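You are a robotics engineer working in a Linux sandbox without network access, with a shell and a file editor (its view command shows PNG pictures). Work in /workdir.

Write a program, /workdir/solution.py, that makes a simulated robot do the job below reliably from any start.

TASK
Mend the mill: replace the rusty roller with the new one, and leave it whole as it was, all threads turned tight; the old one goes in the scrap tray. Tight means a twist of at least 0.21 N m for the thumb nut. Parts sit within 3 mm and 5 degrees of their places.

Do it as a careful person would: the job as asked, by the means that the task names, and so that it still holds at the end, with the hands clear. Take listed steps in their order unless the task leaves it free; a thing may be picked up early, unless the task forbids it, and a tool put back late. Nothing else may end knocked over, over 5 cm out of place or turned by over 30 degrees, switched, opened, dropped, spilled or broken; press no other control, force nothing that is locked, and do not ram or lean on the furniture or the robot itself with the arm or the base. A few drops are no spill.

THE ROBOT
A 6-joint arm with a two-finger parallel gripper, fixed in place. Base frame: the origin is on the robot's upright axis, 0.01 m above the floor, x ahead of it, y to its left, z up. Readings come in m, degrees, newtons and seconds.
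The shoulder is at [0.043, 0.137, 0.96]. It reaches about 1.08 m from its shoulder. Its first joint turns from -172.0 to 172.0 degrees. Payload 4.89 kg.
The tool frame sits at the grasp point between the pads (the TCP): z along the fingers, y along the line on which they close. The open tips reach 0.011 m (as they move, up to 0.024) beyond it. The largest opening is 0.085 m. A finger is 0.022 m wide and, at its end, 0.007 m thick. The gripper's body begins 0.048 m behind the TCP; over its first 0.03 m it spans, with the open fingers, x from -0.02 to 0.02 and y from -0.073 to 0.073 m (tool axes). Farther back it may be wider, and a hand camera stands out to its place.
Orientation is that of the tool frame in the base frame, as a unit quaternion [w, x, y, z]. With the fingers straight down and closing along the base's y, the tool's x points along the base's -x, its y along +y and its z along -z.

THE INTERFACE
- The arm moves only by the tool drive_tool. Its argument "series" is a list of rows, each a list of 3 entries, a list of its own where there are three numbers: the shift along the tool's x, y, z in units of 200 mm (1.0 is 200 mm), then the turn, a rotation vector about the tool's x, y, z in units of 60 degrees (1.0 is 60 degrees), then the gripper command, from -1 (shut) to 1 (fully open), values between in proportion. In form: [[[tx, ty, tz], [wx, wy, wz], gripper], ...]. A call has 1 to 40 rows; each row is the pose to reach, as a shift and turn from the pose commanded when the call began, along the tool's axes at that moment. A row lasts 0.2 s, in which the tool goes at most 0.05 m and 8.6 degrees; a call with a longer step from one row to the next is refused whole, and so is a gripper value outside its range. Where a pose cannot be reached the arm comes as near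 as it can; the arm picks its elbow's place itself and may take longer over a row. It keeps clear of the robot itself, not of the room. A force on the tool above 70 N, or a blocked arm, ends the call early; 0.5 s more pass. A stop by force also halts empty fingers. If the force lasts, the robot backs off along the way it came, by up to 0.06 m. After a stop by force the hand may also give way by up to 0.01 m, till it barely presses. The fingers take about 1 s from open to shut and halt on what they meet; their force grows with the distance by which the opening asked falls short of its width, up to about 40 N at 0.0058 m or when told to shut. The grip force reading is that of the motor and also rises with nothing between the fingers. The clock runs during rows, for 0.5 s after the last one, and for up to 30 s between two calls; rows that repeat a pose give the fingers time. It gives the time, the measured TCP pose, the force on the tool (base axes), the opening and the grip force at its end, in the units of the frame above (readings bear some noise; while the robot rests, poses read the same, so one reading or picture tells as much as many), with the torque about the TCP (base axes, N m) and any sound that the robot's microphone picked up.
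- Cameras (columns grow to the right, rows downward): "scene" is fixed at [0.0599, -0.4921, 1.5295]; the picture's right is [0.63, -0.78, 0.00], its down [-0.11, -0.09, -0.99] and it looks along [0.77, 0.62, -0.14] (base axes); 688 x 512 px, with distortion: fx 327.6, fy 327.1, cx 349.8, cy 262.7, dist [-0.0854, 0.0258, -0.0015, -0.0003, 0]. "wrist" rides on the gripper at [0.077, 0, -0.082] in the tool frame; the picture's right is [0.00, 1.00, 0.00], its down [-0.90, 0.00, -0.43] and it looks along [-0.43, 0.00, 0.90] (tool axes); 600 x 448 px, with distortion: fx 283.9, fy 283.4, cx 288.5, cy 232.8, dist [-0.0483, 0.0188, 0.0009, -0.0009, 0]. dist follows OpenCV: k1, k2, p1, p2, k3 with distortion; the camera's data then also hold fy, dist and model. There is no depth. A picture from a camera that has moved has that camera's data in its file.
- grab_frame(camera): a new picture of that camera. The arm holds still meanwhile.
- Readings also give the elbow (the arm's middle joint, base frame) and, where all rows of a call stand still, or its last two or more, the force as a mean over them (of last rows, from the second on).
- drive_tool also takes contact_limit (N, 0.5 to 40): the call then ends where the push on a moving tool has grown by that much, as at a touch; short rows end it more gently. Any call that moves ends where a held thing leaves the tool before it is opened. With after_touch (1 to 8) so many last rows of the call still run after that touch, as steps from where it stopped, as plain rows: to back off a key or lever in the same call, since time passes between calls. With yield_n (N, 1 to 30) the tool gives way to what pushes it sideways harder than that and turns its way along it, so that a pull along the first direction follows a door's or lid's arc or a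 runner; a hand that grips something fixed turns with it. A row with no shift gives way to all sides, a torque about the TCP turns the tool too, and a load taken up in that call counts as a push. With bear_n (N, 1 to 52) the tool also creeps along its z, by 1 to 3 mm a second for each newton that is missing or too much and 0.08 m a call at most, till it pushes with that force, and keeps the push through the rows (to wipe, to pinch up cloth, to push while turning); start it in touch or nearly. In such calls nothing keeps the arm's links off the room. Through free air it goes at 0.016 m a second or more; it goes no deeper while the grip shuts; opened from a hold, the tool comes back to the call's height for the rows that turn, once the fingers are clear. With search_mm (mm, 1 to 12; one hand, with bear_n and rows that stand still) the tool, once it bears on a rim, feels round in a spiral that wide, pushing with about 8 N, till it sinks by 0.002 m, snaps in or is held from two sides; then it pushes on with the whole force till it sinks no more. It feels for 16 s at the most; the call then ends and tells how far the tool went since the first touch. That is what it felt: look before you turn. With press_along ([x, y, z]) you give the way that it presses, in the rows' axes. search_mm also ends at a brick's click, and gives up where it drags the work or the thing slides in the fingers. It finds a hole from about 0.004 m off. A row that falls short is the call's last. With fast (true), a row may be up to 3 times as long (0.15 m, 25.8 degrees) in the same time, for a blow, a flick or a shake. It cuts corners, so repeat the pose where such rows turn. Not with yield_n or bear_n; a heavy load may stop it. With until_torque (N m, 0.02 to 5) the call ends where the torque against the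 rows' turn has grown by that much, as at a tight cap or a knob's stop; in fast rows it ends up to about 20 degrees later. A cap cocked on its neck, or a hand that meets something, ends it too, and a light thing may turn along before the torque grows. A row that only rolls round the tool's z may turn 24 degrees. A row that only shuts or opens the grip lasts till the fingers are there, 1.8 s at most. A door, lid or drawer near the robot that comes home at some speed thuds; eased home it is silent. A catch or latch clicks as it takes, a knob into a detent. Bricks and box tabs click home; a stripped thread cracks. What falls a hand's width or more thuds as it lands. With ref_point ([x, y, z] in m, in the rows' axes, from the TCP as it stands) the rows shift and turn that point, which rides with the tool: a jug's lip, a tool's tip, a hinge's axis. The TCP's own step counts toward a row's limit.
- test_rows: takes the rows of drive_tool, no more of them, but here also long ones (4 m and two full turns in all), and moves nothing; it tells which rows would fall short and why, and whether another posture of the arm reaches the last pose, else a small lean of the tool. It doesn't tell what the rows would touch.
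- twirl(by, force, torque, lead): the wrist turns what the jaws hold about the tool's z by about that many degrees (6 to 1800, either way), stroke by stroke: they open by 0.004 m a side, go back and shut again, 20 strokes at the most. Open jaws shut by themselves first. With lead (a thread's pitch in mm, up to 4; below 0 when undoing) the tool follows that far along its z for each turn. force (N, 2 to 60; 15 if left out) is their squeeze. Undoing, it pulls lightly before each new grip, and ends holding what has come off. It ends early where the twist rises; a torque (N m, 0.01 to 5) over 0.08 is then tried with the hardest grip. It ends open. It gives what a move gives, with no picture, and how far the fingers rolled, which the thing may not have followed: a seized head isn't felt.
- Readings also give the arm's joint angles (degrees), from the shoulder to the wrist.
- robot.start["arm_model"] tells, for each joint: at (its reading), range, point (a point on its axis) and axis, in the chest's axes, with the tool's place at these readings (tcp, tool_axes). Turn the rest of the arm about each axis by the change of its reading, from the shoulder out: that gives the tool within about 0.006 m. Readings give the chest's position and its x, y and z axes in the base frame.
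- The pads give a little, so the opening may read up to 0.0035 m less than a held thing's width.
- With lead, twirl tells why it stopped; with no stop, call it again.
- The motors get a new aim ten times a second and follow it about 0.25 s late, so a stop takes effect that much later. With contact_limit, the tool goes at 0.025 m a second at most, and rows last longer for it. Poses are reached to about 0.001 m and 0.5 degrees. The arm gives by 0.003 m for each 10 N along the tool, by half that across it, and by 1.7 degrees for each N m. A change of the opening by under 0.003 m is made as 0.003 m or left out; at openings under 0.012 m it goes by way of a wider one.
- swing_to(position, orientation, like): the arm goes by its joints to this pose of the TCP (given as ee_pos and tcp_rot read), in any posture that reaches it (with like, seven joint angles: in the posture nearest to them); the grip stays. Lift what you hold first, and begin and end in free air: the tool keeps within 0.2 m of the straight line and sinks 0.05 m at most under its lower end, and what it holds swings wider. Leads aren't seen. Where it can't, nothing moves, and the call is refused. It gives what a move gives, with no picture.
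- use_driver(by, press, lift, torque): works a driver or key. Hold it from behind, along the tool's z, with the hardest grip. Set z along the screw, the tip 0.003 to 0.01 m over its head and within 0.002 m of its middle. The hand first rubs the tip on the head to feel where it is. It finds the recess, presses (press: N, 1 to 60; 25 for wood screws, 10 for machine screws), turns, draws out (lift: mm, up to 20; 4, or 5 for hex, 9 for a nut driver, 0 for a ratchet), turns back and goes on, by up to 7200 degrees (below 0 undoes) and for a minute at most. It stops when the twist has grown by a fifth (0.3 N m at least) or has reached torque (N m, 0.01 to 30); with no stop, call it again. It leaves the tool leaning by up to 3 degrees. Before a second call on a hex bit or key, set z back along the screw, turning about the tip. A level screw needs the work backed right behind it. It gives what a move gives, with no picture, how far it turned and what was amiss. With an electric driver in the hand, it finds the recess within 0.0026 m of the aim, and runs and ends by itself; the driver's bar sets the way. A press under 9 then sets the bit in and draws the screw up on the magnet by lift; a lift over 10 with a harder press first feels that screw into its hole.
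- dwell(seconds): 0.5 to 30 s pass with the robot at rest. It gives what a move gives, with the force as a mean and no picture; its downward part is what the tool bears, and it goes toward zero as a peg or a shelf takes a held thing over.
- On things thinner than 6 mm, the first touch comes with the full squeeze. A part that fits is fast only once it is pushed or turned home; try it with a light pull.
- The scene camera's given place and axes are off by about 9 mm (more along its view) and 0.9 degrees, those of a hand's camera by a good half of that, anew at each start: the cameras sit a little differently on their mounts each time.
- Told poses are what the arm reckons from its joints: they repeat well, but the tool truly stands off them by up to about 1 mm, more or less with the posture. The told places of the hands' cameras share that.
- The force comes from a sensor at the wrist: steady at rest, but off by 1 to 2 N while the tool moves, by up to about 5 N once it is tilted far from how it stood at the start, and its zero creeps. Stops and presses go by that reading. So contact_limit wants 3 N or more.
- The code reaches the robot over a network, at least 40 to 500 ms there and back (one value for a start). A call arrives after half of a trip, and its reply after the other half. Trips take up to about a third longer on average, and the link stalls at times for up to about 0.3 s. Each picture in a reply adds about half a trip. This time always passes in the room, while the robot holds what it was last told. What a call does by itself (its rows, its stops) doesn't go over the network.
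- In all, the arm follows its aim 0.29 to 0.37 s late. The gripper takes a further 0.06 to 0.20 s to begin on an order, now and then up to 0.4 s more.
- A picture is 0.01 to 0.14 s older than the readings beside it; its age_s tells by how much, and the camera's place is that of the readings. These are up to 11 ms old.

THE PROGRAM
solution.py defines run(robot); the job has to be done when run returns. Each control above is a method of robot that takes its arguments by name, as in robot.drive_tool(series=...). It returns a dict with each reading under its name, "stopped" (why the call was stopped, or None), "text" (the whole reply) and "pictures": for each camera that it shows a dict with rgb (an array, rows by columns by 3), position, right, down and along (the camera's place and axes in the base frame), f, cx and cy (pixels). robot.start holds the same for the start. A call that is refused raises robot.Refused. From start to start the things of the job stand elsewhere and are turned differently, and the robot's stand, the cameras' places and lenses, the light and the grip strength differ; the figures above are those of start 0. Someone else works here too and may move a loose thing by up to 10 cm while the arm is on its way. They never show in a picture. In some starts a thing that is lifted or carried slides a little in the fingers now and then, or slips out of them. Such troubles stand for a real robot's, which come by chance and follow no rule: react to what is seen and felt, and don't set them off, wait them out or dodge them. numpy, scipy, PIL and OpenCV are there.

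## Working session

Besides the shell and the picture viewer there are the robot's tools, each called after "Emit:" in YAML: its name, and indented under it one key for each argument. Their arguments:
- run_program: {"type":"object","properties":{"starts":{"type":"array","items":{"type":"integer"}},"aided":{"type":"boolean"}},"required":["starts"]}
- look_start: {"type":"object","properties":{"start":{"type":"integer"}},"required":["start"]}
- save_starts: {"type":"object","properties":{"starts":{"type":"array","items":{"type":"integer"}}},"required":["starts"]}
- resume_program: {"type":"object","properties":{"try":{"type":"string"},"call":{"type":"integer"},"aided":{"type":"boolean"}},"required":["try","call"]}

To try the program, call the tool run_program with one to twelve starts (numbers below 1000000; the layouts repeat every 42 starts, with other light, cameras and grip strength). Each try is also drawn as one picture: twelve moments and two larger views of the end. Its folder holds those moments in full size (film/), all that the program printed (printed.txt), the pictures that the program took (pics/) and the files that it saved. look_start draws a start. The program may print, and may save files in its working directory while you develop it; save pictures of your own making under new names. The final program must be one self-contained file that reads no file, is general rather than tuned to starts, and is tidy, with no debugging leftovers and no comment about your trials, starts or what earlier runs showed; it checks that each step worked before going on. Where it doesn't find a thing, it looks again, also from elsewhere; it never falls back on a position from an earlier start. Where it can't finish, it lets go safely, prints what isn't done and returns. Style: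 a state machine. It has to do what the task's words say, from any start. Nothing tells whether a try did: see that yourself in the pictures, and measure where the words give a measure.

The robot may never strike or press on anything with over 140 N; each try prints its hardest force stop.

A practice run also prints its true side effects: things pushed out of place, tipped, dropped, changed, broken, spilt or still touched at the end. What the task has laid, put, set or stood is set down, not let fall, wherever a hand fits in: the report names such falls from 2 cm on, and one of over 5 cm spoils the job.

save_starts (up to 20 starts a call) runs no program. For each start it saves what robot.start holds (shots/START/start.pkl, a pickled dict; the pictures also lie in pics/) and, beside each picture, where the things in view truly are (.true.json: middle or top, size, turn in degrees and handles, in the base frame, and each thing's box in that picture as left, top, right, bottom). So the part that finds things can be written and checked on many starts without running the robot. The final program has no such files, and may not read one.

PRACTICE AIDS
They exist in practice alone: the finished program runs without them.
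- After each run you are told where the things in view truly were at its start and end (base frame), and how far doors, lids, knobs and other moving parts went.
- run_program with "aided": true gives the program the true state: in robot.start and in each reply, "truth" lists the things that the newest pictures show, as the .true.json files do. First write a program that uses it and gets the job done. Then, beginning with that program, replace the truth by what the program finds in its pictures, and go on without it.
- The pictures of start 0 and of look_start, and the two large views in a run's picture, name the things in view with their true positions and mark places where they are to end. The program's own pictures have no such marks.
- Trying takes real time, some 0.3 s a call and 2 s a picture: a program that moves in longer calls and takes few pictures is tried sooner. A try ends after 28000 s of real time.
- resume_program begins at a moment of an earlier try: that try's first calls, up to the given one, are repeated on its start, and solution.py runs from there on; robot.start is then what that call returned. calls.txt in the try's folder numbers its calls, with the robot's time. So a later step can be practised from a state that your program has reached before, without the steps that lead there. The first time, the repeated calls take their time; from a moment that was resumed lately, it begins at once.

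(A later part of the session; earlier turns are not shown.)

```bash
cd /workdir && ls && wc -l src/*.py dev/*.py && cat mk.sh lg
```

```text
__pycache__
dev
lg
mk.sh
pics
runs
shots
solution.py
src
start0
summ.py
   114 src/a_head.py
   150 src/b_arm.py
   185 src/c_shapes.py
   266 src/d_vision.py
   192 src/e_bench.py
   371 src/f_worker.py
   291 src/g_job.py
    81 dev/base.py
    14 dev/col.py
     6 dev/ed.py
    23 dev/ex1.py
    17 dev/ex2.py
    35 dev/ex3.py
    21 dev/ex4.py
    27 dev/ex5.py
    20 dev/ex6.py
    21 dev/ex7.py
    17 dev/ex8.py
    11 dev/ex9.py
    53 dev/lib.py
    19 dev/m1.py
    16 dev/mont.py
    19 dev/pre.py
    30 dev/sv.py
    11 dev/t1.py
    90 dev/trace.py
    76 dev/vis0.py
     8 dev/x.py
  2184 total
#!/bin/bash
cd /workdir; if [ "$1" = final ]; then cat src/[a-z]_*.py > solution.py; else cat src/[a-z]_*.py dev/trace.py $1 > solution.py; fi; python -m py_compile solution.py && wc -l solution.py
#!/bin/bash
# lg RUN [grep-pattern]: compact log
for d in /workdir/runs/$1; do echo "# $(basename $d)"; grep -E "${2:-.}" $d/log.txt | sed -E -e 's/ +/ /g' -e 's/\[ /[/g' -e 's/ \]/]/g' -e 's/^ ?([0-9]+) [0-9]+s /\1 /' | cut -c1-${W:-130}; done
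```

```bash
cd /workdir && cat src/a_head.py src/b_arm.py
```

```text
"""Mend the cane mill: swap the rusty roller for the new one.

Lengths are in mm, angles in degrees, forces in N.  The mill frame has its origin in the middle
of the seated bridge plate, x along the plate towards the rusty roller's end, and z up.
"""
from collections import namedtuple

import cv2
import numpy as np
from scipy.optimize import minimize
from scipy.spatial.transform import Rotation

X, Y, Z = np.eye(3)


class Trouble(Exception):
    """A step did not work."""


class Slipped(Trouble):
    """The part has left the fingers."""


def vec(*values):
    return np.array(values, float)


def norm(v):
    return float(np.linalg.norm(v))


def unit(v):
    v = np.asarray(v, float)
    return v / np.maximum(np.linalg.norm(v, axis=-1, keepdims=True), 1e-9)


def wrap(angle, period=360.0):
    return (angle + period / 2) % period - period / 2


def rot(vector):
    return Rotation.from_rotvec(np.array(vector, float), degrees=True).as_matrix()


def rotvec(matrix):
    return Rotation.from_matrix(matrix).as_rotvec(degrees=True)


def bearing(v):
    return float(np.degrees(np.arctan2(v[1], v[0])))


def angle_between(a, b):
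    return float(np.degrees(np.arccos(np.clip(unit(a) @ unit(b), -1, 1))))


def aligning(a, b):
    """The smallest rotation that takes direction a to direction b."""
    return rot(unit(np.cross(a, b)) * angle_between(a, b))


def down(heading, pitch=0.0):
    """Tool axes with the fingers down and the camera facing `heading`; pitch swings the tips that way."""
    return rot(Z * heading) @ rot(-Y * pitch) @ np.diag([-1.0, 1.0, -1.0])


class Pose:
    """A place and axes.  `a @ b` chains poses; `a(points)` maps points out of the frame."""

    def __init__(self, p=(0, 0, 0), R=None):
        self.p = np.array(p, float)
        self.R = np.eye(3) if R is None else R

    def __call__(self, points):
        return np.asarray(points, float) @ self.R.T + self.p

    def __matmul__(self, other):
        return Pose(self(other.p), self.R @ other.R)

    def inv(self):
        return Pose(-self.p @ self.R, self.R.T)

    def shifted(self, by):
        return Pose(self.p + by, self.R)

    def raised(self, height):
        return self.shifted(Z * height)

    def at_height(self, z):
        return self.raised(z - self.p[2])

    def backed(self, distance):
        return self.shifted(-distance * self.axis)

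    def towards(self, other, share):
        return Pose(self.p + share * (other.p - self.p), rot(share * rotvec(other.R @ self.R.T)) @ self.R)

    def turned(self, vector, pivot):
        return Pose(pivot + rot(vector) @ (self.p - pivot), rot(vector) @ self.R)

    def spun(self, angle):
        return Pose(self.p, self.R @ rot(Z * angle))

    @property
    def axis(self):
        return self.R[:, 2]

    @property
    def yaw(self):
        return bearing(self.R[:, 0])

    @property
    def tilt(self):
        return angle_between(self.axis, Z)


# ---------------------------------------------------------------- the arm

class Kinematics:
    """Closed-form joint angles for the posture that the arm starts in."""

    def __init__(self, start):
        model = start['arm_model']
        point, axis = np.array(model['point']) * 1000, np.array(model['axis'])
        self.origin = np.array(start['chest position']) * 1000 + point[0]
        across = axis[1]

        def span(a, b):
            return norm(np.cross(b - a, across))

        self.upper, self.fore = span(point[1], point[3]), span(point[3], point[4])
        self.side = float((point[5] - point[0]) @ across)
        self.knuckle = abs(float((point[6] - point[5]) @ axis[5]))
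        self.hand = abs(float((np.array(model['tcp']) * 1000 - point[5]) @ axis[6]))

    def solve(self, pose):
        """Joint angles, the reach to spare and the joints' places, or None."""
        wrist = pose.p - self.hand * pose.axis - self.origin
        radius = norm(wrist[:2])
        if radius < self.side + 60:
            return None
        swing = bearing(wrist) - np.degrees(np.arcsin(self.side / radius))
        out, across = rot(Z * swing).T[:2]
        knuckle = unit(np.cross(pose.axis, across))
        end = wrist - self.knuckle * knuckle - self.side * across
        length = norm(end)
        reach = min(length, self.upper + self.fore)
        lift = np.arctan2(end[2], end @ out) + np.arccos(
            np.clip((self.upper ** 2 + reach ** 2 - self.fore ** 2) / (2 * self.upper * reach), -1, 1))
        elbow = self.upper * (np.cos(lift) * out + np.sin(lift) * Z)
        fore = end - elbow
        nod = 90 + np.degrees(np.arctan2(knuckle[2], knuckle @ out) - np.arctan2(fore[2], fore @ out))
        return dict(swing=wrap(swing), lift=np.degrees(lift), nod=nod, bend=angle_between(across, pose.axis),
                    roll=np.degrees(np.arctan2(pose.R[:, 1] @ knuckle, -pose.R[:, 0] @ knuckle)),
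                    spare=self.upper + self.fore - length, length=length,
                    chain=self.origin + np.array([elbow, end, end + self.side * across, wrist]))

    def reaches(self, pose, spare=3.0, roll=172.0):
        s = self.solve(pose)
        return bool(s and s['spare'] > spare and s['length'] > 300 and abs(s['swing']) < 165 and s['lift'] < 90
                    and 35 < s['bend'] < 145 and 10 < s['nod'] < 235 and abs(s['roll']) <= roll)


class Arm:
    """Moves of the tool in the base frame; every reply is checked."""

    def __init__(self, robot):
        self.robot = robot
        self.kin = Kinematics(robot.start)
        self.read(robot.start)
        self.aim = self.pose
        self.opening = min(self.width, 85.0)
        self.held_width = 0.0

    def read(self, reply):
        w, x, y, z = reply['tcp_rot']
        self.pose = Pose(np.array(reply['ee_pos']) * 1000, Rotation.from_quat([x, y, z, w]).as_matrix())
        self.force = np.array(reply.get('mean force', reply['contact_force']), float)
        self.width = reply['gripper_width'] * 1000
        self.text = reply['text']
        self.stopped = reply['stopped'] or ''
        self.fell_short = 'out of reach' in self.text

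    def drive(self, poses, **options):
        """Runs the poses as rows; true if they ran to their end."""
        for first in range(0, len(poses), 40):
            part = poses[first:first + 40]
            steps = [self.aim.inv() @ pose for pose in part]
            rows = [[(s.p / 200).tolist(), (rotvec(s.R) / 60).tolist(), self.opening / 42.5 - 1] for s in steps]
            self.read(self.robot.drive_tool(series=rows, **options))
            ended = bool(self.stopped or self.fell_short)
            self.aim = self.pose if ended else part[-1]
            if self.held_width and ('left the tool' in self.stopped or self.width < 0.6 * self.held_width):
                raise Slipped('it slipped out of the fingers')
            if ended:
                return False
        return True

    def path(self, start, goal, step, turn):
        """Poses along the straight line, with the wrist rolling the way that its range allows.

        A change that is mostly a turn about the vertical is made about the vertical, so that what is held stays upright.
        """
        ends = [self.kin.solve(pose) for pose in (start, goal)]
        roll, swing = (ends[1][joint] - ends[0][joint] if all(ends) else 0.0 for joint in ('roll', 'swing'))
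        quaternion = Rotation.from_matrix(goal.R @ start.R.T).as_quat()
        spin = Z * (swing - roll + wrap(2 * np.degrees(np.arctan2(*quaternion[2:])) - swing + roll))
        if norm(rotvec(goal.R @ (rot(spin) @ start.R).T)) > 20:
            spin = start.axis * roll
        lean = rotvec(goal.R @ (rot(spin) @ start.R).T)
        whole = max(norm(lean + rot(lean * t) @ spin) for t in (0, 0.5, 1))
        count = max(1, int(np.ceil(max(norm(goal.p - start.p) / step, whole / turn))))
        shares = np.arange(1, count + 1) / count
        if step > 10 and count > 1:
            shares = np.r_[0.3 / count, shares[:-1], 1 - 0.3 / count, 1]
        return [Pose(start.p + t * (goal.p - start.p), rot(lean * t) @ rot(spin * t) @ start.R) for t in shares]

    def go(self, goal, step=30.0, within=2.0):
        """A move through free air, trimmed until the tool reads `within` so many mm of the goal."""
        for attempt in range(5):
            if not self.drive(self.path(self.aim, goal, step, 8.0)):
                raise Trouble('a move ended early: ' + (self.stopped or 'out of reach'))
            error = self.pose.inv() @ goal
            if norm(error.p) <= within and norm(rotvec(error.R)) <= max(within * 0.6, 0.25):
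                return
            if attempt < 4:
                self.aim = self.aim.towards(self.pose, 1.0 if norm(error.p) > 2 else 0.6)

    def feel(self, goal, limit=5.0, step=2.0):
        """A guarded move; true if it met something."""
        rows = self.path(self.aim, goal, step, 2.0)
        done = self.drive(rows + rows[-1:], contact_limit=limit)
        if self.fell_short:
            raise Trouble('a guarded move is out of reach')
        return not done

    def weigh(self):
        """The upward force on the resting tool."""
        self.drive([self.aim] * 2)
        return self.force[2]

    def ease(self, force):
        """Rises till no more than this upward force is left."""
        for _ in range(4):
            excess = self.weigh() - force
            if excess < 1.0:
                break
            self.drive([self.aim.raised(min(0.3 * excess, 8.0))])
        self.aim = self.pose

    def jaws(self, opening):
        self.opening, self.held_width = float(np.clip(opening, 0, 85)), 0.0
        self.drive([self.aim] * 3)

    def twirl(self, by, **options):
        """Turns a thumb nut along its thread; gives how far the fingers rolled."""
        self.held_width = 0.0
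        reply = self.robot.twirl(by=by, force=25, lead=float(np.copysign(PITCH, by)), **options)
        self.read(reply)
        self.aim, self.opening = self.pose, 0.0 if 'still held' in self.text else self.width
        return abs(reply.get('fingers rolled', 0.0))

    def picture(self):
        return self.robot.grab_frame(camera='wrist')['pictures']['wrist']
```

```bash
cd /workdir && cat src/c_shapes.py src/d_vision.py
```

```text
# ---------------------------------------------------------------- models of the things

class Piece:
    """A convex prism, with samples along its edges and over its faces."""

    def __init__(self, outline, low, high, colour, smooth=False, place=Pose(), taper=1.0):
        outline = np.array(outline, float)
        count = len(outline)
        foot = place(np.c_[outline, np.full(count, low)])
        head = place(np.c_[outline * taper, np.full(count, high)])
        sides = unit(np.cross(np.roll(foot, -1, 0) - foot, head - foot))
        self.colour = colour
        self.corners = np.vstack([foot, head])
        self.normals = np.vstack([sides, -place.axis, place.axis])
        self.offsets = (self.normals * np.vstack([foot, foot[0], head[0]])).sum(1)
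        edges, skin = [], []
        for i in range(count):
            j = (i + 1) % count
            for a, b, other, soft in ((foot[i], foot[j], -place.axis, 0), (head[i], head[j], place.axis, 0),
                                      (foot[i], head[i], sides[i - 1], smooth)):
                edges += [np.r_[p, unit(b - a), sides[i], other, soft] for p in self.spread(a, b, 2.5)]
            for a, b in zip(self.spread(foot[i], foot[j], 7.0), self.spread(head[i], head[j], 7.0 * taper)):
                skin += [np.r_[p, sides[i]] for p in self.spread(a, b, 7.0)]
        low_corner, high_corner = outline.min(0), outline.max(0)
        for z, normal in ((low, -place.axis), (high, place.axis)):
            grid = place([(x, y, z) for x in self.spread(low_corner[0], high_corner[0], 5.0)
                          for y in self.spread(low_corner[1], high_corner[1], 5.0)])
            skin += [np.r_[p, normal] for p in grid if (self.normals @ p - self.offsets).max() < 0.01]
        self.edges, self.skin = np.array(edges), np.array(skin)

    @staticmethod
    def spread(a, b, spacing):
        count = max(1, int(round(norm(b - a) / spacing)))
        return [a + (b - a) * (k + 0.5) / count for k in range(count)]


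def box(xs, ys, zs, colour, place=Pose()):
    return Piece([(xs[0], ys[0]), (xs[1], ys[0]), (xs[1], ys[1]), (xs[0], ys[1])], *zs, colour, place=place)


def rod(diameter, low, high, colour, at=(0, 0), taper=1.0):
    count = 24 if diameter > 20 else 16
    angles = np.arange(count) * 2 * np.pi / count
    outline = np.c_[np.cos(angles), np.sin(angles)] * diameter / (1 + np.cos(np.pi / count))
    return Piece(outline, low, high, colour, True, Pose([*at, 0]), taper)


def hole(diameter, z, at=(0, 0)):
    """Edge samples round the mouth of a bore in a top face."""
    spokes = [rot(Z * a)[:, 0] for a in np.arange(0, 360, 15)]
    return np.array([np.r_[vec(*at, z) + s * diameter / 2, np.cross(Z, s), Z, Z, 0] for s in spokes])


class Shape:
    """A rigid thing made of convex pieces."""

    def __init__(self, pieces, holes=()):
        self.pieces = pieces
        self.normals = np.vstack([p.normals for p in pieces]).astype(np.float32)
        self.offsets = np.concatenate([p.offsets for p in pieces]).astype(np.float32)
        self.firsts = np.cumsum([0] + [len(p.offsets) for p in pieces[:-1]])
        self.corners = np.vstack([p.corners for p in pieces])
        self.low, self.high = self.corners.min(0), self.corners.max(0)
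        self.middle = (self.low + self.high) / 2
        self.radius = np.linalg.norm(self.corners - self.middle, axis=1).max()
        edges = np.vstack([p.edges for p in pieces] + list(holes))
        self.edges = edges[self.distance(edges[:, :3]) > -0.2]
        skin = np.vstack([p.skin for p in pieces])
        outside = self.distance(skin[:, :3] + 0.3 * skin[:, 3:]) > 0
        self.skin = skin[outside]
        self.colours = np.concatenate([[p.colour] * len(p.skin) for p in pieces])[outside]
        cloud = np.vstack([self.corners, self.edges[:, :3], self.skin[:, :3]])
        self.cloud = cloud[np.unique(np.round(cloud / 6), axis=0, return_index=True)[1]]

    def distance(self, points, cap=40.0):
        """A lower bound of each point's distance from the shape; negative inside."""
        result = np.full(len(points), cap)
        near = (np.maximum(self.low - points, points - self.high).max(1) < cap)
        if near.any():
            heights = points[near].astype(np.float32) @ self.normals.T - self.offsets
            result[near] = np.minimum(np.maximum.reduceat(heights, self.firsts, 1).min(1), cap)
        return result

    def hides(self, eye, points):
        """Which points the shape covers as seen from the eye."""
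        hidden = np.zeros(len(points), bool)
        near = np.linalg.norm(np.cross(unit(points - eye), self.middle - eye), axis=1) < self.radius
        if near.any():
            heights = points[near].astype(np.float32) @ self.normals.T - (self.offsets - np.float32(0.25))
            rates = (eye - points[near]).astype(np.float32) @ self.normals.T
            cuts = -heights / np.where(rates == 0, np.float32(1e-6), rates)
            enter = np.maximum.reduceat(np.where(rates < 0, cuts, 0), self.firsts, 1)
            leave = np.minimum.reduceat(np.where(rates >= 0, cuts, 1), self.firsts, 1)
            hidden[near] = (np.maximum(enter, 0) < np.minimum(leave, 1)).any(1)
        return hidden


BENCH_RANGE = (775.0, 975.0)        # base heights between which the bridge is searched for
TABLE = -135.3                      # heights and places in the mill frame
SOCKET_FOOT = -120.3
DRIVE_AT, SOUND_AT, RUSTY_AT = (0.0, 17.0), (-34.0, -17.0), (34.0, -17.0)
STUDS = {'left nut': (-88.0, 0.0), 'right nut': (88.0, 0.0)}
PITCH = 1.25
TOOTH = 30.0


def roller_shape(colour, flanks, square=False):
    """A roller along z, from the end of its lower pin."""
    tooth = [(18.5, -2.2), (27.0, -0.6), (27.0, 0.6), (18.5, 2.2)]
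    teeth = [Piece(tooth, 88, 101.5, flanks, place=Pose().spun(a)) for a in np.arange(0, 360, TOOTH)]
    end = [box((-4.1, 4.1), (-4.1, 4.1), (136, 157.5), colour)] if square else []
    return Shape([rod(12, 0, 13, colour), rod(40.5, 13, 87, flanks), rod(39, 87, 103, colour),
                  rod(24, 103, 111, colour), rod(12, 111, 136, colour)] + teeth + end)


def frame_walls(x, y, thick, zs, colour):
    return [box((-x, x), (-y, thick - y), zs, colour), box((-x, x), (y - thick, y), zs, colour),
            box((-x, thick - x), (-y, y), zs, colour), box((x - thick, x), (-y, y), zs, colour)]


def tip_reach(opening):
    """How far the finger tips stand beyond the TCP."""
    return float(np.sqrt(57.2 ** 2 - (opening / 2 - 5) ** 2) - 33.1)


HANDS = {}


def hand_shape(opening):
    """The gripper in the tool frame."""
    opening = round(opening)
    if opening not in HANDS:
        half, tip = opening / 2, tip_reach(opening)
        pieces = [box((-20, 20), (-45, 45), (-78, -48), 'dark'), rod(80, -150, -78, 'dark')]
        link = [(12, -50), (45, -70), (half + 31, tip - 78), (half + 22, tip - 40), (half + 3, tip - 40)]
        finger = [(half, tip - 40), (half + 12, tip - 40), (half + 7.5, tip), (half, tip)]
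        for side in (0, 180):
            place = Pose(R=rot(Z * side) @ np.array([Y, Z, X]).T)
            pieces += [Piece(finger, -11, 11, 'dark', place=place),
                       Piece(cv2.convexHull(np.float32(link))[:, 0], -17, 17, 'dark', place=place)]
        HANDS[opening] = Shape(pieces)
    return HANDS[opening]


AXLES = (DRIVE_AT, SOUND_AT, RUSTY_AT)
NEW_ROLLER, DRIVE_ROLLER = roller_shape('steel', 'mirror'), roller_shape('steel', 'mirror', square=True)
RUSTY_ROLLER = roller_shape('brown', 'brown')
FRAME = Shape([box((-110, 110), (-60, 60), (TABLE, -107.5), 'red'), box((-138, 138), (-13, 13), (TABLE, -129), 'red'),
               box((-13, 13), (-84, -60), (-110, -107.5), 'steel')] + frame_walls(110, 60, 4, (-108, -101), 'red')
              + [rod(22, -108, -6, 'red', at) for at in STUDS.values()]
              + [rod(8, -6, 21, 'steel', at) for at in STUDS.values()], [hole(14.7, -107.5, at) for at in AXLES])
BRIDGE = Shape([box((-105, 105), (-29, 29), (-6, 6), 'yellow')] + [rod(25.2, 6, 16, 'brown', at) for at in AXLES],
               [hole(10.5, 6, at) for at in STUDS.values()] + [hole(14.5, 16, at) for at in AXLES])
NUT = Shape([rod(29.4, -2, 7, 'dark'), rod(18, -7, -2, 'dark')])
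CRANK = Shape([box((-12, 12), (-12, 12), (0, 23), 'steel'), box((-12, 89.5), (-12, 12), (23, 29), 'steel'),
               rod(20.8, 29, 68, 'brown', (77, 0), 1.3), rod(27, 68, 78, 'brown', (77, 0), 0.69)])
STAND = Shape([box((-32, 32), (-32, 32), (0, 20), 'brown')], [hole(15.5, 20)])
TRAY = Shape([box((-54, 54), (-99, 99), (0, 4), 'dark')] + frame_walls(54, 99, 4, (0, 30), 'dark'))
CAMERA_BODY = Shape([box((55, 99), (-22, 22), (-115, -72), 'dark')])
CAMERA_AT, CAMERA_ALONG = vec(77, 0, -82), unit([-0.43, 0, 0.9])

SHAPES = {'frame': FRAME, 'bridge': BRIDGE, 'drive roller': DRIVE_ROLLER, 'sound roller': NEW_ROLLER,
          'rusty roller': RUSTY_ROLLER, 'new roller': NEW_ROLLER, 'crank': CRANK, 'left nut': NUT, 'right nut': NUT,
          'stand': STAND, 'tray': TRAY}
SEATS = {'frame': Pose(), 'bridge': Pose(), 'drive roller': Pose([*DRIVE_AT, SOCKET_FOOT]).spun(15),
         'sound roller': Pose([*SOUND_AT, SOCKET_FOOT]), 'rusty roller': Pose([*RUSTY_AT, SOCKET_FOOT]),
         'crank': Pose([*DRIVE_AT, 16.9], rot(Z * -75) @ rot(Y * 2.6)),
         **{name: Pose([*at, 13]) for name, at in STUDS.items()}}

# How each shape may rest: the turn from upright, the yaws to try, and how far it may tilt from there.
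ROUND = range(0, 360, 15)
ROLLER_RESTS = [(Y * 0, (0, 10, 20), 0.0)] + [(Y * tilt, ROUND, 5.0) for tilt in (85.5, 70, 55, 102)]
RESTS = {NEW_ROLLER: ROLLER_RESTS, RUSTY_ROLLER: ROLLER_RESTS,
         NUT: [(Y * 0, (0,), 0.0), (Y * 90, ROUND, 2.0)],
         CRANK: [(Y * 16, ROUND, 1.0), (X * 90, ROUND, 1.0), (X * -90, ROUND, 1.0)],
         BRIDGE: [(Y * 0, range(0, 360, 6), 0.0)],
         STAND: [(Y * 0, range(0, 90, 10), 0.0)], TRAY: [(Y * 0, range(0, 180, 6), 0.0)]}


def resting(shape, turn, place):
    """The pose with the given axes, its middle over the place and its lowest point at the place's height."""
    middle = turn @ shape.middle
    return Pose(place - vec(middle[0], middle[1], (shape.corners @ turn[2]).min()), turn)


# ---------------------------------------------------------------- seeing

FINGER_COLOUR, TABLE_COLOUR = vec(1.05, 1.0, 0.95), vec(0.78, 1.0, 1.2)     # in neutral light


def sample(image, pixels, border=cv2.BORDER_CONSTANT, how=cv2.INTER_LINEAR):
    """Values of an image at pixel places of any array shape."""
    flat = np.clip(pixels.reshape(-1, 2), -9, 9999).astype(np.float32)
    count = len(flat)
    flat = np.pad(flat, ((0, 512 - count % 512), (0, 0))).reshape(-1, 512, 2)
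    values = cv2.remap(image, flat, None, how, borderMode=border)
    return values.reshape(-1, *image.shape[2:])[:count].reshape(*pixels.shape[:-1], *image.shape[2:])


class View:
    """A picture with its camera and what rides on the tool.

    `mount` corrects the camera's told place and lens; `gains` balance its colours.
    """

    def __init__(self, picture, riders, mount, gains=None):
        left, _, right = np.linalg.svd(np.array([picture['right'], picture['down'], picture['along']]).T)
        self.told = Pose(np.array(picture['position']) * 1000, left @ right)
        self.picture, self.riders = picture, riders
        self.image = cv2.GaussianBlur(picture['rgb'].astype(np.float32), (0, 0), 0.7)
        self.size = vec(*self.image.shape[1::-1])
        self.ridges = {}
        self.remount(mount)
        self.sort_colours(FINGER_COLOUR / self.finger_colour() if gains is None else gains)

    def remount(self, mount):
        self.eye = self.told @ Pose(mount[:3], rot(mount[3:6]))
        self.focal = vec(self.picture['f'], self.picture.get('fy', self.picture['f'])) * (1 + mount[6] / 100)

    def finger_colour(self):
        hand, tool = self.riders[0]
        pixels = self.project(tool(hand.skin[hand.skin[:, 2] > -55, :3]))
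        colours = sample(self.image, pixels[((pixels > 0) & (pixels < self.size - 1)).all(1)])
        return colours[colours.sum(1) <= np.percentile(colours.sum(1), 60)].mean(0) + 0.1

    def sort_colours(self, gains):
        balanced = self.image * np.float32(gains / gains.mean() / 255)
        hue, sat, value = cv2.split(cv2.cvtColor(balanced, cv2.COLOR_RGB2HSV))
        hue = wrap(hue - 120) + 120
        bright = np.percentile(value[:int(self.size[1] * 0.65)], 60)
        masks = dict(yellow=(hue > 35) & (hue < 75) & (sat > 0.4) & (value > 0.2),
                     red=(hue > -25) & (hue < 11) & (sat > 0.4) & (value > 0.1),
                     brown=(hue > 8) & (hue < 40) & (sat > 0.2) & (value > 0.1),
                     table=(abs(hue - 210) < 22) & (sat > 0.2) & (value > 0.25 * bright),
                     dark=(value < 0.6 * bright) & (sat < 0.25),
                     steel=(sat < 0.2) & (value > 0.4 * bright))
        self.masks = {name: mask.astype(np.float32) for name, mask in masks.items()}

    def project(self, points):
        local = (points - self.eye.p) @ self.eye.R
        depth = np.maximum(local[..., 2], 1.0)
        x, y = np.clip(local[..., 0] / depth, -3, 3), np.clip(local[..., 1] / depth, -3, 3)
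        k1, k2, p1, p2, k3 = self.picture.get('dist', np.zeros(5))
        r = x * x + y * y
        gain = 1 + r * (k1 + r * (k2 + r * k3))
        flat = np.stack([x * gain + 2 * p1 * x * y + p2 * (r + 2 * x * x),
                         y * gain + p1 * (r + 2 * y * y) + 2 * p2 * x * y], -1)
        return np.where(r[..., None] < 3, flat * self.focal + (self.picture['cx'], self.picture['cy']), -99.0)

    def swept(self, points, shifts):
        """The points' pixels under each of many small shifts."""
        pixels = self.project(points + np.vstack([np.eye(3), np.zeros(3)])[:, None]).astype(np.float32)
        return pixels[3] + np.tensordot(np.float32(shifts), pixels[:3] - pixels[3], 1)

    def shows(self, points, covers=()):
        """Which points lie in the picture and behind neither the hand nor the covering things."""
        pixels = self.project(points)
        seen = ((pixels > 4) & (pixels < self.size - 5)).all(1)
        for shape, pose in [*self.riders, *covers]:
            back = pose.inv()
            seen[seen] = ~shape.hides(back(self.eye.p), back(points[seen]))
        return seen

    def edges_of(self, shape, pose, covers=(), stride=1):
        edges = shape.edges
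        sight = pose.inv()(self.eye.p) - edges[:, :3]
        first, second = (sight * edges[:, 6:9]).sum(1) > 0, (sight * edges[:, 9:12]).sum(1) > 0
        across = np.linalg.norm(np.cross(unit(sight), edges[:, 3:6]), axis=1) > 0.25
        edges = edges[np.where(edges[:, 12] > 0, first != second, first | second) & across][::stride]
        return edges[self.shows(pose(edges[:, :3]), [(shape, pose), *covers])]

    def skin_of(self, shape, pose):
        sight = unit(pose.inv()(self.eye.p) - shape.skin[:, :3])
        index = np.flatnonzero(((sight * shape.skin[:, 3:]).sum(1) > 0.45) & (shape.colours != 'mirror'))
        index = index[::max(1, len(index) // 60)]
        index = index[self.shows(pose(shape.skin[index, :3]), [(shape, pose)])]
        return shape.skin[index, :3], shape.colours[index]

    def outline(self, edges, pose):
        """Pixels of edge samples and the directions across them."""
        pixels = self.project(pose(edges[:, :3]))
        along = unit(self.project(pose(edges[:, :3] + 0.5 * edges[:, 3:6])) - pixels)
        return pixels, np.c_[along[:, 1], -along[:, 0]]

    def snap(self, pixels, across, reach):
        """The offset to the likeliest image edge across each sample, and its strength."""
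        steps = np.arange(-np.ceil(1.6 * reach) - 1.5, np.ceil(1.6 * reach) + 1.6, 0.5)
        profile = sample(self.image, pixels[:, None] + steps[:, None] * across[:, None],
                         cv2.BORDER_REPLICATE, cv2.INTER_CUBIC)
        slope = np.linalg.norm(profile[:, 2:] - profile[:, :-2], axis=2)
        before, at, after = slope[:, :-2], slope[:, 1:-1], slope[:, 2:]
        merit = np.sqrt(at) * ((at >= before) & (at > after)) * np.exp(-0.5 * (steps[2:-2] / reach) ** 2)
        best = np.arange(len(pixels)), merit.argmax(1)
        bend = np.minimum(before[best] - 2 * at[best] + after[best], -1e-6)
        offset = steps[2:-2][best[1]] + 0.25 * np.clip((before[best] - after[best]) / bend, -1, 1)
        return offset, np.where(merit[best] > 0, at[best], 0.0)

    def ridge_maps(self, blur):
        """For eight directions, how much more edge there is near each pixel than across them."""
        if blur not in self.ridges:
            dx, dy = (cv2.Sobel(self.image, -1, *order) / 8 for order in ((1, 0), (0, 1)))
            xx, yy, xy = (dx * dx).sum(2), (dy * dy).sum(2), (dx * dy).sum(2)
            strength, way = (xx + yy) / (xx + yy + 8.0 ** 2), np.arctan2(2 * xy, xx - yy)
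            maps = [strength * (((1 + np.cos(way - k * np.pi / 4)) / 2) ** 4 - 0.2) for k in range(8)]
            self.ridges[blur] = np.array([cv2.GaussianBlur(m.astype(np.float32), (0, 0), blur) for m in maps])
        return self.ridges[blur]

    def likeness(self, shape, pose, shifts, covers=(), blur=1.5):
        """How well edges and colours agree with the shape at each shift of the pose, and what share shows."""
        edges = self.edges_of(shape, pose, stride=max(1, len(shape.edges) // 700))
        skin, colours = self.skin_of(shape, pose)
        if len(edges) < 8 or len(skin) < 4:
            return np.zeros(len(shifts)), 0.0
        seen, bare = self.shows(pose(edges[:, :3]), covers), self.shows(pose(skin), covers)
        if seen.sum() < 8 or bare.sum() < 4:
            return np.zeros(len(shifts)), 0.0
        edges, skin, colours = edges[seen], skin[bare], colours[bare]
        across = self.outline(edges, pose)[1]
        way = np.round(np.arctan2(across[:, 1], across[:, 0]) * 8 / np.pi).astype(int) % 8
        pixels = np.clip(self.swept(pose(edges[:, :3]), shifts) + 0.5, 0, np.float32(self.size - 1)).astype(np.int32)
        lines = self.ridge_maps(blur)[way, pixels[..., 1], pixels[..., 0]].mean(1)
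        pixels = self.swept(pose(skin), shifts)
        paint = sum(sample(self.masks[c], pixels[:, colours == c]).sum(1) for c in set(colours)) / len(skin)
        table = sample(self.masks['table'], pixels).mean(1)
        return np.maximum(lines, 0) * (1.2 + paint - table), float(seen.mean())


def likeness(views, shape, pose, covers=(), shifts=np.zeros((1, 3)), blur=1.5):
    """The agreement of several views with a shape; a thing that few views show counts for less."""
    scores = [view.likeness(shape, pose, shifts, covers, blur) for view in views]
    return sum(score * share for score, share in scores) / (sum(share for _, share in scores) + 0.1 * len(views))


def matches(view, shape, pose, covers, reach):
    """Model points, the image edges found for them, the directions across these, and weights."""
    edges = view.edges_of(shape, pose, covers)
    if len(edges) == 0:
        return np.zeros((0, 3)), np.zeros((0, 2)), np.zeros((0, 2)), np.zeros(0)
    pixels, across = view.outline(edges, pose)
    offset, strength = view.snap(pixels, across, reach)
    return edges[:, :3], pixels + offset[:, None] * across, across, np.clip((strength - 3) / 12, 0, 1)


def misfit(view, pose, match):
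    points, found, across, _ = match
    return ((view.project(pose(points)) - found) * across).sum(1)


def robust_step(errors_of, values, weights, spreads, scale):
    """Reweighted Gauss-Newton steps on pixel errors, with a prior of the given spreads round zero."""
    errors = errors_of(values)
    slopes = np.array([(errors_of(values + 0.02 * e) - errors) / 0.02 for e in np.eye(len(values))]).T
    prior, step = 1 / np.square(spreads), np.zeros(len(values))
    for _ in range(6):
        trust = weights / (1 + ((errors + slopes @ step) / scale) ** 2) ** 2 / max(scale, 0.7) ** 2
        step = -np.linalg.solve(slopes.T * trust @ slopes + np.diag(prior), slopes.T @ (trust * errors) + prior * values)
    return values + step


def fit(views, shape, pose, spreads, covers=(), axes=np.eye(3), pivot=None, reaches=(5, 4, 3, 2, 1.5, 1.2, 1.2)):
    """Pulls a pose onto the pictures' edges; spreads give its freedom along and about the axes.

    Returns the pose and the share of its visible edges that lie on image edges.
    """
    pivot = pose(shape.middle) if pivot is None else pivot

    def moved(v):
        return pose.turned(axes @ v[3:], pivot).shifted(axes @ v[:3])

    def errors_of(v):
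        return np.concatenate([misfit(view, moved(v), match) for view, match in zip(views, found)])

    values = np.zeros(6)
    for reach in reaches:
        found = [matches(view, shape, moved(values), covers, reach) for view in views]
        weights = np.concatenate([match[3] for match in found])
        if len(weights) < 10:
            return pose, 0.0
        values = robust_step(errors_of, values, weights, np.maximum(spreads, 1e-3), reach * 0.7)
    return moved(values), float(np.mean(weights * (abs(errors_of(values)) < 1.2)))


def calibrate(views, mill, mount, height_spread):
    """Fits the mill's place and the camera's mount to views of the whole mill."""
    def state(v):
        for view in views:
            view.remount(v[4:])
        return mill.shifted(v[:3]).spun(v[3])

    def errors_of(v):
        pose = state(v)
        return np.concatenate([misfit(view, pose @ seat, match) for view, seat, match in found])

    values, spreads = np.r_[np.zeros(4), mount], [30, 30, height_spread, 10, 5, 5, 5, 0.6, 0.6, 0.6, 0.3]
    for reach in (9, 7, 5, 3, 2, 1.5, 1.2, 1.2):
        pose, found = state(values), []
        for name in ('bridge', 'frame', *STUDS):
            shape, seat = SHAPES[name], SEATS[name]
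            covers = [(SHAPES[other], pose @ SEATS[other]) for other in SEATS if other != name]
            found += [(view, seat, matches(view, shape, pose @ seat, covers, reach)) for view in views]
        weights = np.concatenate([match[3] for _, _, match in found])
        values = robust_step(errors_of, values, weights, spreads, reach * 0.7)
    agreement = float(np.mean(weights * (abs(errors_of(values)) < 1.2)))
    return state(values), values[4:], agreement


def ground_grid(frame, xs, ys, z, cell):
    x, y = np.meshgrid(np.arange(*xs, cell), np.arange(*ys, cell))
    return frame(np.stack([x, y, np.full(x.shape, float(z))], -1))


def spot_mill(views):
    """The merit and rough pose of the likeliest yellow bridge over a red base."""
    lead = views[0]
    yellow = cv2.morphologyEx(lead.masks['yellow'].astype(np.uint8), cv2.MORPH_OPEN, np.ones((3, 3)))
    count, _, stats, centres = cv2.connectedComponentsWithStats(yellow)
    plate = np.array([(x, y, 6.0) for x in np.linspace(-100, 100, 21) for y in (-24, -8, 8, 24)])
    plate = plate[np.hypot(abs(plate[:, 0]) - 88, plate[:, 1]) > 18]
    rim = np.array([(x, y, 0.0) for x in np.linspace(-110, 110, 12) for y in (-42, 42)]
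                   + [(x, y, 0.0) for x in (-117, 117) for y in np.linspace(-28, 28, 8)])
    nuts = np.array([(x + dx, dy, 18.0) for x in (-88, 88) for dx in (-7, 7) for dy in (-7, 7)])
    base = np.array([(x, y, -105.0) for x in np.linspace(-100, 100, 9) for y in (-52, -30, 0, 30, 52)])
    blurred = [{name: cv2.GaussianBlur(view.masks[name], (0, 0), 2) for name in ('yellow', 'red', 'dark')}
               for view in views]

    def merit(places, yaw):
        def share(colour, points):
            spots = points @ rot(Z * yaw).T + places[:, None]
            return np.mean([sample(soft[colour], view.project(spots)).mean(1) for view, soft in zip(views, blurred)], 0)
        score = (share('yellow', plate) - share('yellow', rim) + 0.3 * share('dark', nuts)
                 + 0.5 * np.minimum(share('red', base), 0.6))
        return score * ((places[:, 2] > BENCH_RANGE[0]) & (places[:, 2] < BENCH_RANGE[1]))

    best = (0.0, Pose())
    offsets = ground_grid(Pose(), (-72, 73), (-72, 73), 0, 12).reshape(-1, 3)
    for blob in sorted(range(1, count), key=lambda k: -stats[k, 4])[:4]:
        ray = lead.eye.R @ np.r_[(centres[blob] - (lead.picture['cx'], lead.picture['cy'])) / lead.focal, 1]
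        if stats[blob, 4] < 60 or ray[2] > -0.2:
            continue
        places = np.vstack([lead.eye.p + ray / ray[2] * (z - lead.eye.p[2]) + offsets
                            for z in np.arange(BENCH_RANGE[0] + 12, BENCH_RANGE[1], 25)])
        scores = np.array([merit(places, yaw) for yaw in range(0, 180, 10)])
        turn, place = np.unravel_index(scores.argmax(), scores.shape)
        first = np.r_[places[place], turn * 10]
        found = minimize(lambda v: -merit(v[None, :3], v[3])[0], first, method='Nelder-Mead',
                         options=dict(initial_simplex=first + np.vstack([np.zeros(4), 8 * np.eye(4)]), xatol=0.5))
        if -found.fun > best[0]:
            best = (-found.fun, Pose(found.x[:3]).spun(found.x[3]))
    return best
```

```bash
cd /workdir && cat src/e_bench.py
```

```text
# ---------------------------------------------------------------- what stands where

CELL = 5.0
CHART_X, CHART_Y = (-600, 700), (-450, 450)
CLEAR_LIKENESS = {NEW_ROLLER: 0.45, DRIVE_ROLLER: 0.45, RUSTY_ROLLER: 0.35, TRAY: 0.8, STAND: 1.0,
                  BRIDGE: 1.0, CRANK: 0.8, NUT: 0.8}
FOUND, SURE = 0.6, 0.9              # merits: shares of the likeness of a clear sight


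def disc(diameter):
    cells = int(diameter / CELL) // 2 * 2 + 1
    return cv2.getStructuringElement(cv2.MORPH_ELLIPSE, (cells, cells))


def opened(mask, diameter):
    return cv2.morphologyEx(mask.astype(np.uint8), cv2.MORPH_OPEN, disc(diameter)) > 0


def depth_inside(mask):
    return cv2.distanceTransform(mask.astype(np.uint8), cv2.DIST_L2, 5) * CELL


class Bench:
    """The poses of the known things, and a chart of the table top and of the clutter on it."""

    def __init__(self, mill):
        self.mill, self.floor = mill, mill.p[2] + TABLE
        self.poses = {name: mill @ seat for name, seat in SEATS.items()}
        self.seated = set(SEATS)
        self.grid = ground_grid(mill, CHART_X, CHART_Y, TABLE, CELL)
        self.top = np.ones(self.grid.shape[:2], bool)
        self.clutter = np.zeros(self.top.shape, np.float32)

    def things(self, *skip):
        return [(SHAPES[name], pose) for name, pose in self.poses.items() if name not in skip]

    def seat(self, name):
        return self.mill @ SEATS['rusty roller' if name == 'new roller' else name]

    def loose(self):
        return [name for name in self.poses if name not in self.seated]

    def place_of(self, name):
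        """The spot on the table under a thing's middle."""
        return vec(*self.poses[name](SHAPES[name].middle)[:2], self.floor)

    def skyline(self):
        """The height that clears every loose thing, wherever someone may have put it."""
        return max([self.poses[name](SHAPES[name].corners)[:, 2].max() for name in self.loose()],
                   default=self.floor + 140) + 12

    def cells(self, points):
        return (self.mill.inv()(points)[..., :2] - (CHART_X[0], CHART_Y[0])) / CELL

    def colour_gains(self, views):
        """The white balance that gives the table round the mill its colour in neutral light."""
        ring = ground_grid(self.mill, (-280, 280), (-160, 100), TABLE, 15).reshape(-1, 3)
        colours = [sample(view.image, view.project(ring[view.shows(ring, self.things())])) for view in views]
        return TABLE_COLOUR / np.median(np.vstack(colours), 0)

    def votes(self, views, height, *skip):
        """For each cell at this height, how many views see table through it, and how many something unknown."""
        points = self.grid + Z * height
        bare = taken = 0.0
        for view in views:
            behind = view.eye.p + (points - view.eye.p) * (view.eye.p[2] - self.floor) / (view.eye.p[2] - points[0, 0, 2])
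            shown = view.shows(behind.reshape(-1, 3), self.things(*skip)).reshape(self.top.shape).astype(np.uint8)
            if height:
                shown &= sample(np.uint8(self.top), self.cells(behind))
            shown = cv2.erode(shown, disc(25))
            table = sample(view.masks['table'], view.project(points))
            bare, taken = bare + shown * table, taken + shown * (1 - table)
        return bare, taken

    def chart(self, views, least):
        """Charts the table top.  Unknown things at least so wide count as clutter that rises steeply to the back."""
        bare, taken = self.votes(views, 0)
        _, labels, stats, _ = cv2.connectedComponentsWithStats(opened(bare > taken, 25).astype(np.uint8))
        table = np.zeros(labels.shape, np.uint8)
        cv2.fillConvexPoly(table, cv2.convexHull(cv2.findNonZero(np.uint8(labels == 1 + stats[1:, 4].argmax()))), 1)
        blocked = opened((taken >= bare) & (self.free_radius(np.ones_like(table)) > 30), least)
        self.top = (table > 0) & ~blocked
        behind_edge = np.maximum.accumulate(depth_inside(table) > 15)
        rise = np.zeros(blocked.shape, np.float32)
        for row in range(1, len(blocked)):
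            rise[row] = (rise[row - 1] + 3 * CELL) * (blocked[row] & behind_edge[row])
        self.clutter = cv2.dilate(np.minimum(rise, 300), disc(35))

    def free_radius(self, area, *skip):
        """For each cell, the distance to the nearest known thing or to the area's edge."""
        free = area.astype(np.uint8)
        for shape, pose in self.things(*skip):
            cv2.fillConvexPoly(free, cv2.convexHull(np.round(self.cells(pose(shape.corners))).astype(np.int32)), 0)
        return depth_inside(free)

    def strangers(self, views, height, *skip):
        """Places on the table over which something unknown shows at this height, the stoutest first."""
        bare, taken = self.votes(views, height, *skip)
        odd = (taken > 2.5 * bare + 0.5 + (height > 50)) & (depth_inside(self.top) > 10)
        stout = cv2.GaussianBlur(depth_inside(odd), (0, 0), 1)
        places = []
        while stout.max() > 8 and len(places) < 16:
            row, column = np.unravel_index(stout.argmax(), stout.shape)
            places.append(self.grid[row, column])
            cv2.circle(stout, (int(column), int(row)), int(40 / CELL), 0, -1)
        return places

    def find(self, name, views, hints=()):
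        """The best fit of a resting thing, near the hints or where something unknown shows: pose and merit."""
        shape, covers = SHAPES[name], self.things(name)
        shifts = ground_grid(Pose(), (-32, 33), (-32, 33), 0, 4).reshape(-1, 3)
        best, places = (None, 0.0), {}
        for turn, yaws, play in RESTS[shape]:
            height = 98 if 'roller' in name and not turn.any() else 10
            if height not in places:
                places[height] = [(place, self.best_views(views, place, covers))
                                  for place in [*hints, *self.strangers(views, height, name)]]
            guesses = []
            for place, near in places[height]:
                for yaw in yaws:
                    pose = resting(shape, rot(Z * yaw) @ rot(turn), place)
                    scores = likeness(near[:3], shape, pose, covers, shifts, blur=2.0)
                    guesses.append((scores.max(), pose.shifted(shifts[scores.argmax()]), near))
            for _, pose, near in sorted(guesses, key=lambda guess: -guess[0])[:4]:
                pose = self.settle(name, near, pose, play)
                merit = self.merit(name, near, pose)
                if merit > best[1]:
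                    best = (pose, merit)
            if best[1] > SURE:
                break
        return best

    def merit(self, name, views, pose):
        return float(likeness(views, SHAPES[name], pose, self.things(name), blur=1.0)[0]) / CLEAR_LIKENESS[SHAPES[name]]

    def settle(self, name, views, pose, play):
        """Fits a resting thing; a lying roller is tried at several turns of its teeth."""
        shape = SHAPES[name]
        if pose.tilt < 4:
            pose = pose.turned(rotvec(aligning(pose.axis, Z)), pose(shape.middle))
        height = pose(shape.corners)[:, 2].min() - self.floor
        if height < 3:
            pose = pose.raised(-height)
        rolls = 'roller' in name and pose.tilt > 20
        fits = [fit(views, shape, pose.spun(spin), [5, 5, play / 2 + (height > 3) / 2, play, play, 8], self.things(name))
                for spin in ((0, 10, -10) if rolls else (0,))]
        return max(fits, key=lambda found: found[1])[0]

    @staticmethod
    def best_views(views, place, covers):
        probes = place + vec(*[(x, y, z) for x in (-30, 0, 30) for y in (-30, 0, 30) for z in (10, 60)])
        return sorted(views, key=lambda view: norm(view.eye.p - place) - 600 * view.shows(probes, covers).mean())[:4]

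    def parking(self, name, turns, shoulder):
        """Poses for putting a part aside, the best first: on free table top, near its seat, well within reach."""
        shape, free = SHAPES[name], self.free_radius(self.top, name)
        spots, options = self.grid[::4, ::4].reshape(-1, 3), []
        for turn in turns:
            pose = resting(shape, turn, np.zeros(3))
            margin = sample(free, self.cells(spots[:, None] + pose(np.vstack([shape.cloud[::9], shape.corners[::3]]))))
            stretch = np.maximum(np.linalg.norm((spots - shoulder)[:, :2], axis=1) - 780, 0)
            merit = (np.minimum(margin.min(1), 65) - 0.4 * stretch
                     - 0.1 * np.linalg.norm(spots - self.seat(name).p, axis=1))
            options += [(merit[k], pose.shifted(spots[k])) for k in np.flatnonzero(margin.min(1) > 20)]
        return [pose for _, pose in sorted(options, key=lambda option: -option[0])]

    def distance(self, points, skip, cap):
        """The least distance from the points to the table, the clutter and the known things."""
        least = (points[:, 2] - self.floor - sample(self.clutter, self.cells(points))).min()
        return min([least] + [shape.distance(pose.inv()(points), cap).min() for shape, pose in self.things(*skip)])

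    def clearance(self, bodies, skip=(), cap=30.0):
        """The least distance from the bodies to the clutter and to the known things, up to the cap."""
        least = cap
        for shape, pose in bodies:
            cloud = pose(shape.cloud)
            heights = sample(self.clutter, self.cells(cloud))
            if heights.any():
                least = min(least, (cloud[:, 2] - self.floor - heights)[heights > 0].min())
            for other, place in self.things(*skip):
                if norm(pose(shape.middle) - place(other.middle)) < shape.radius + other.radius + cap:
                    least = min(least, gap(shape, pose, other, place, cap))
        return float(least)


def gap(shape, pose, other, place, cap=30.0):
    """The distance between two shapes, up to the cap."""
    between = place.inv() @ pose
    least = other.distance(between(shape.cloud), cap).min()
    return least if least >= cap else min(least, shape.distance(between.inv()(other.cloud), cap).min())
```

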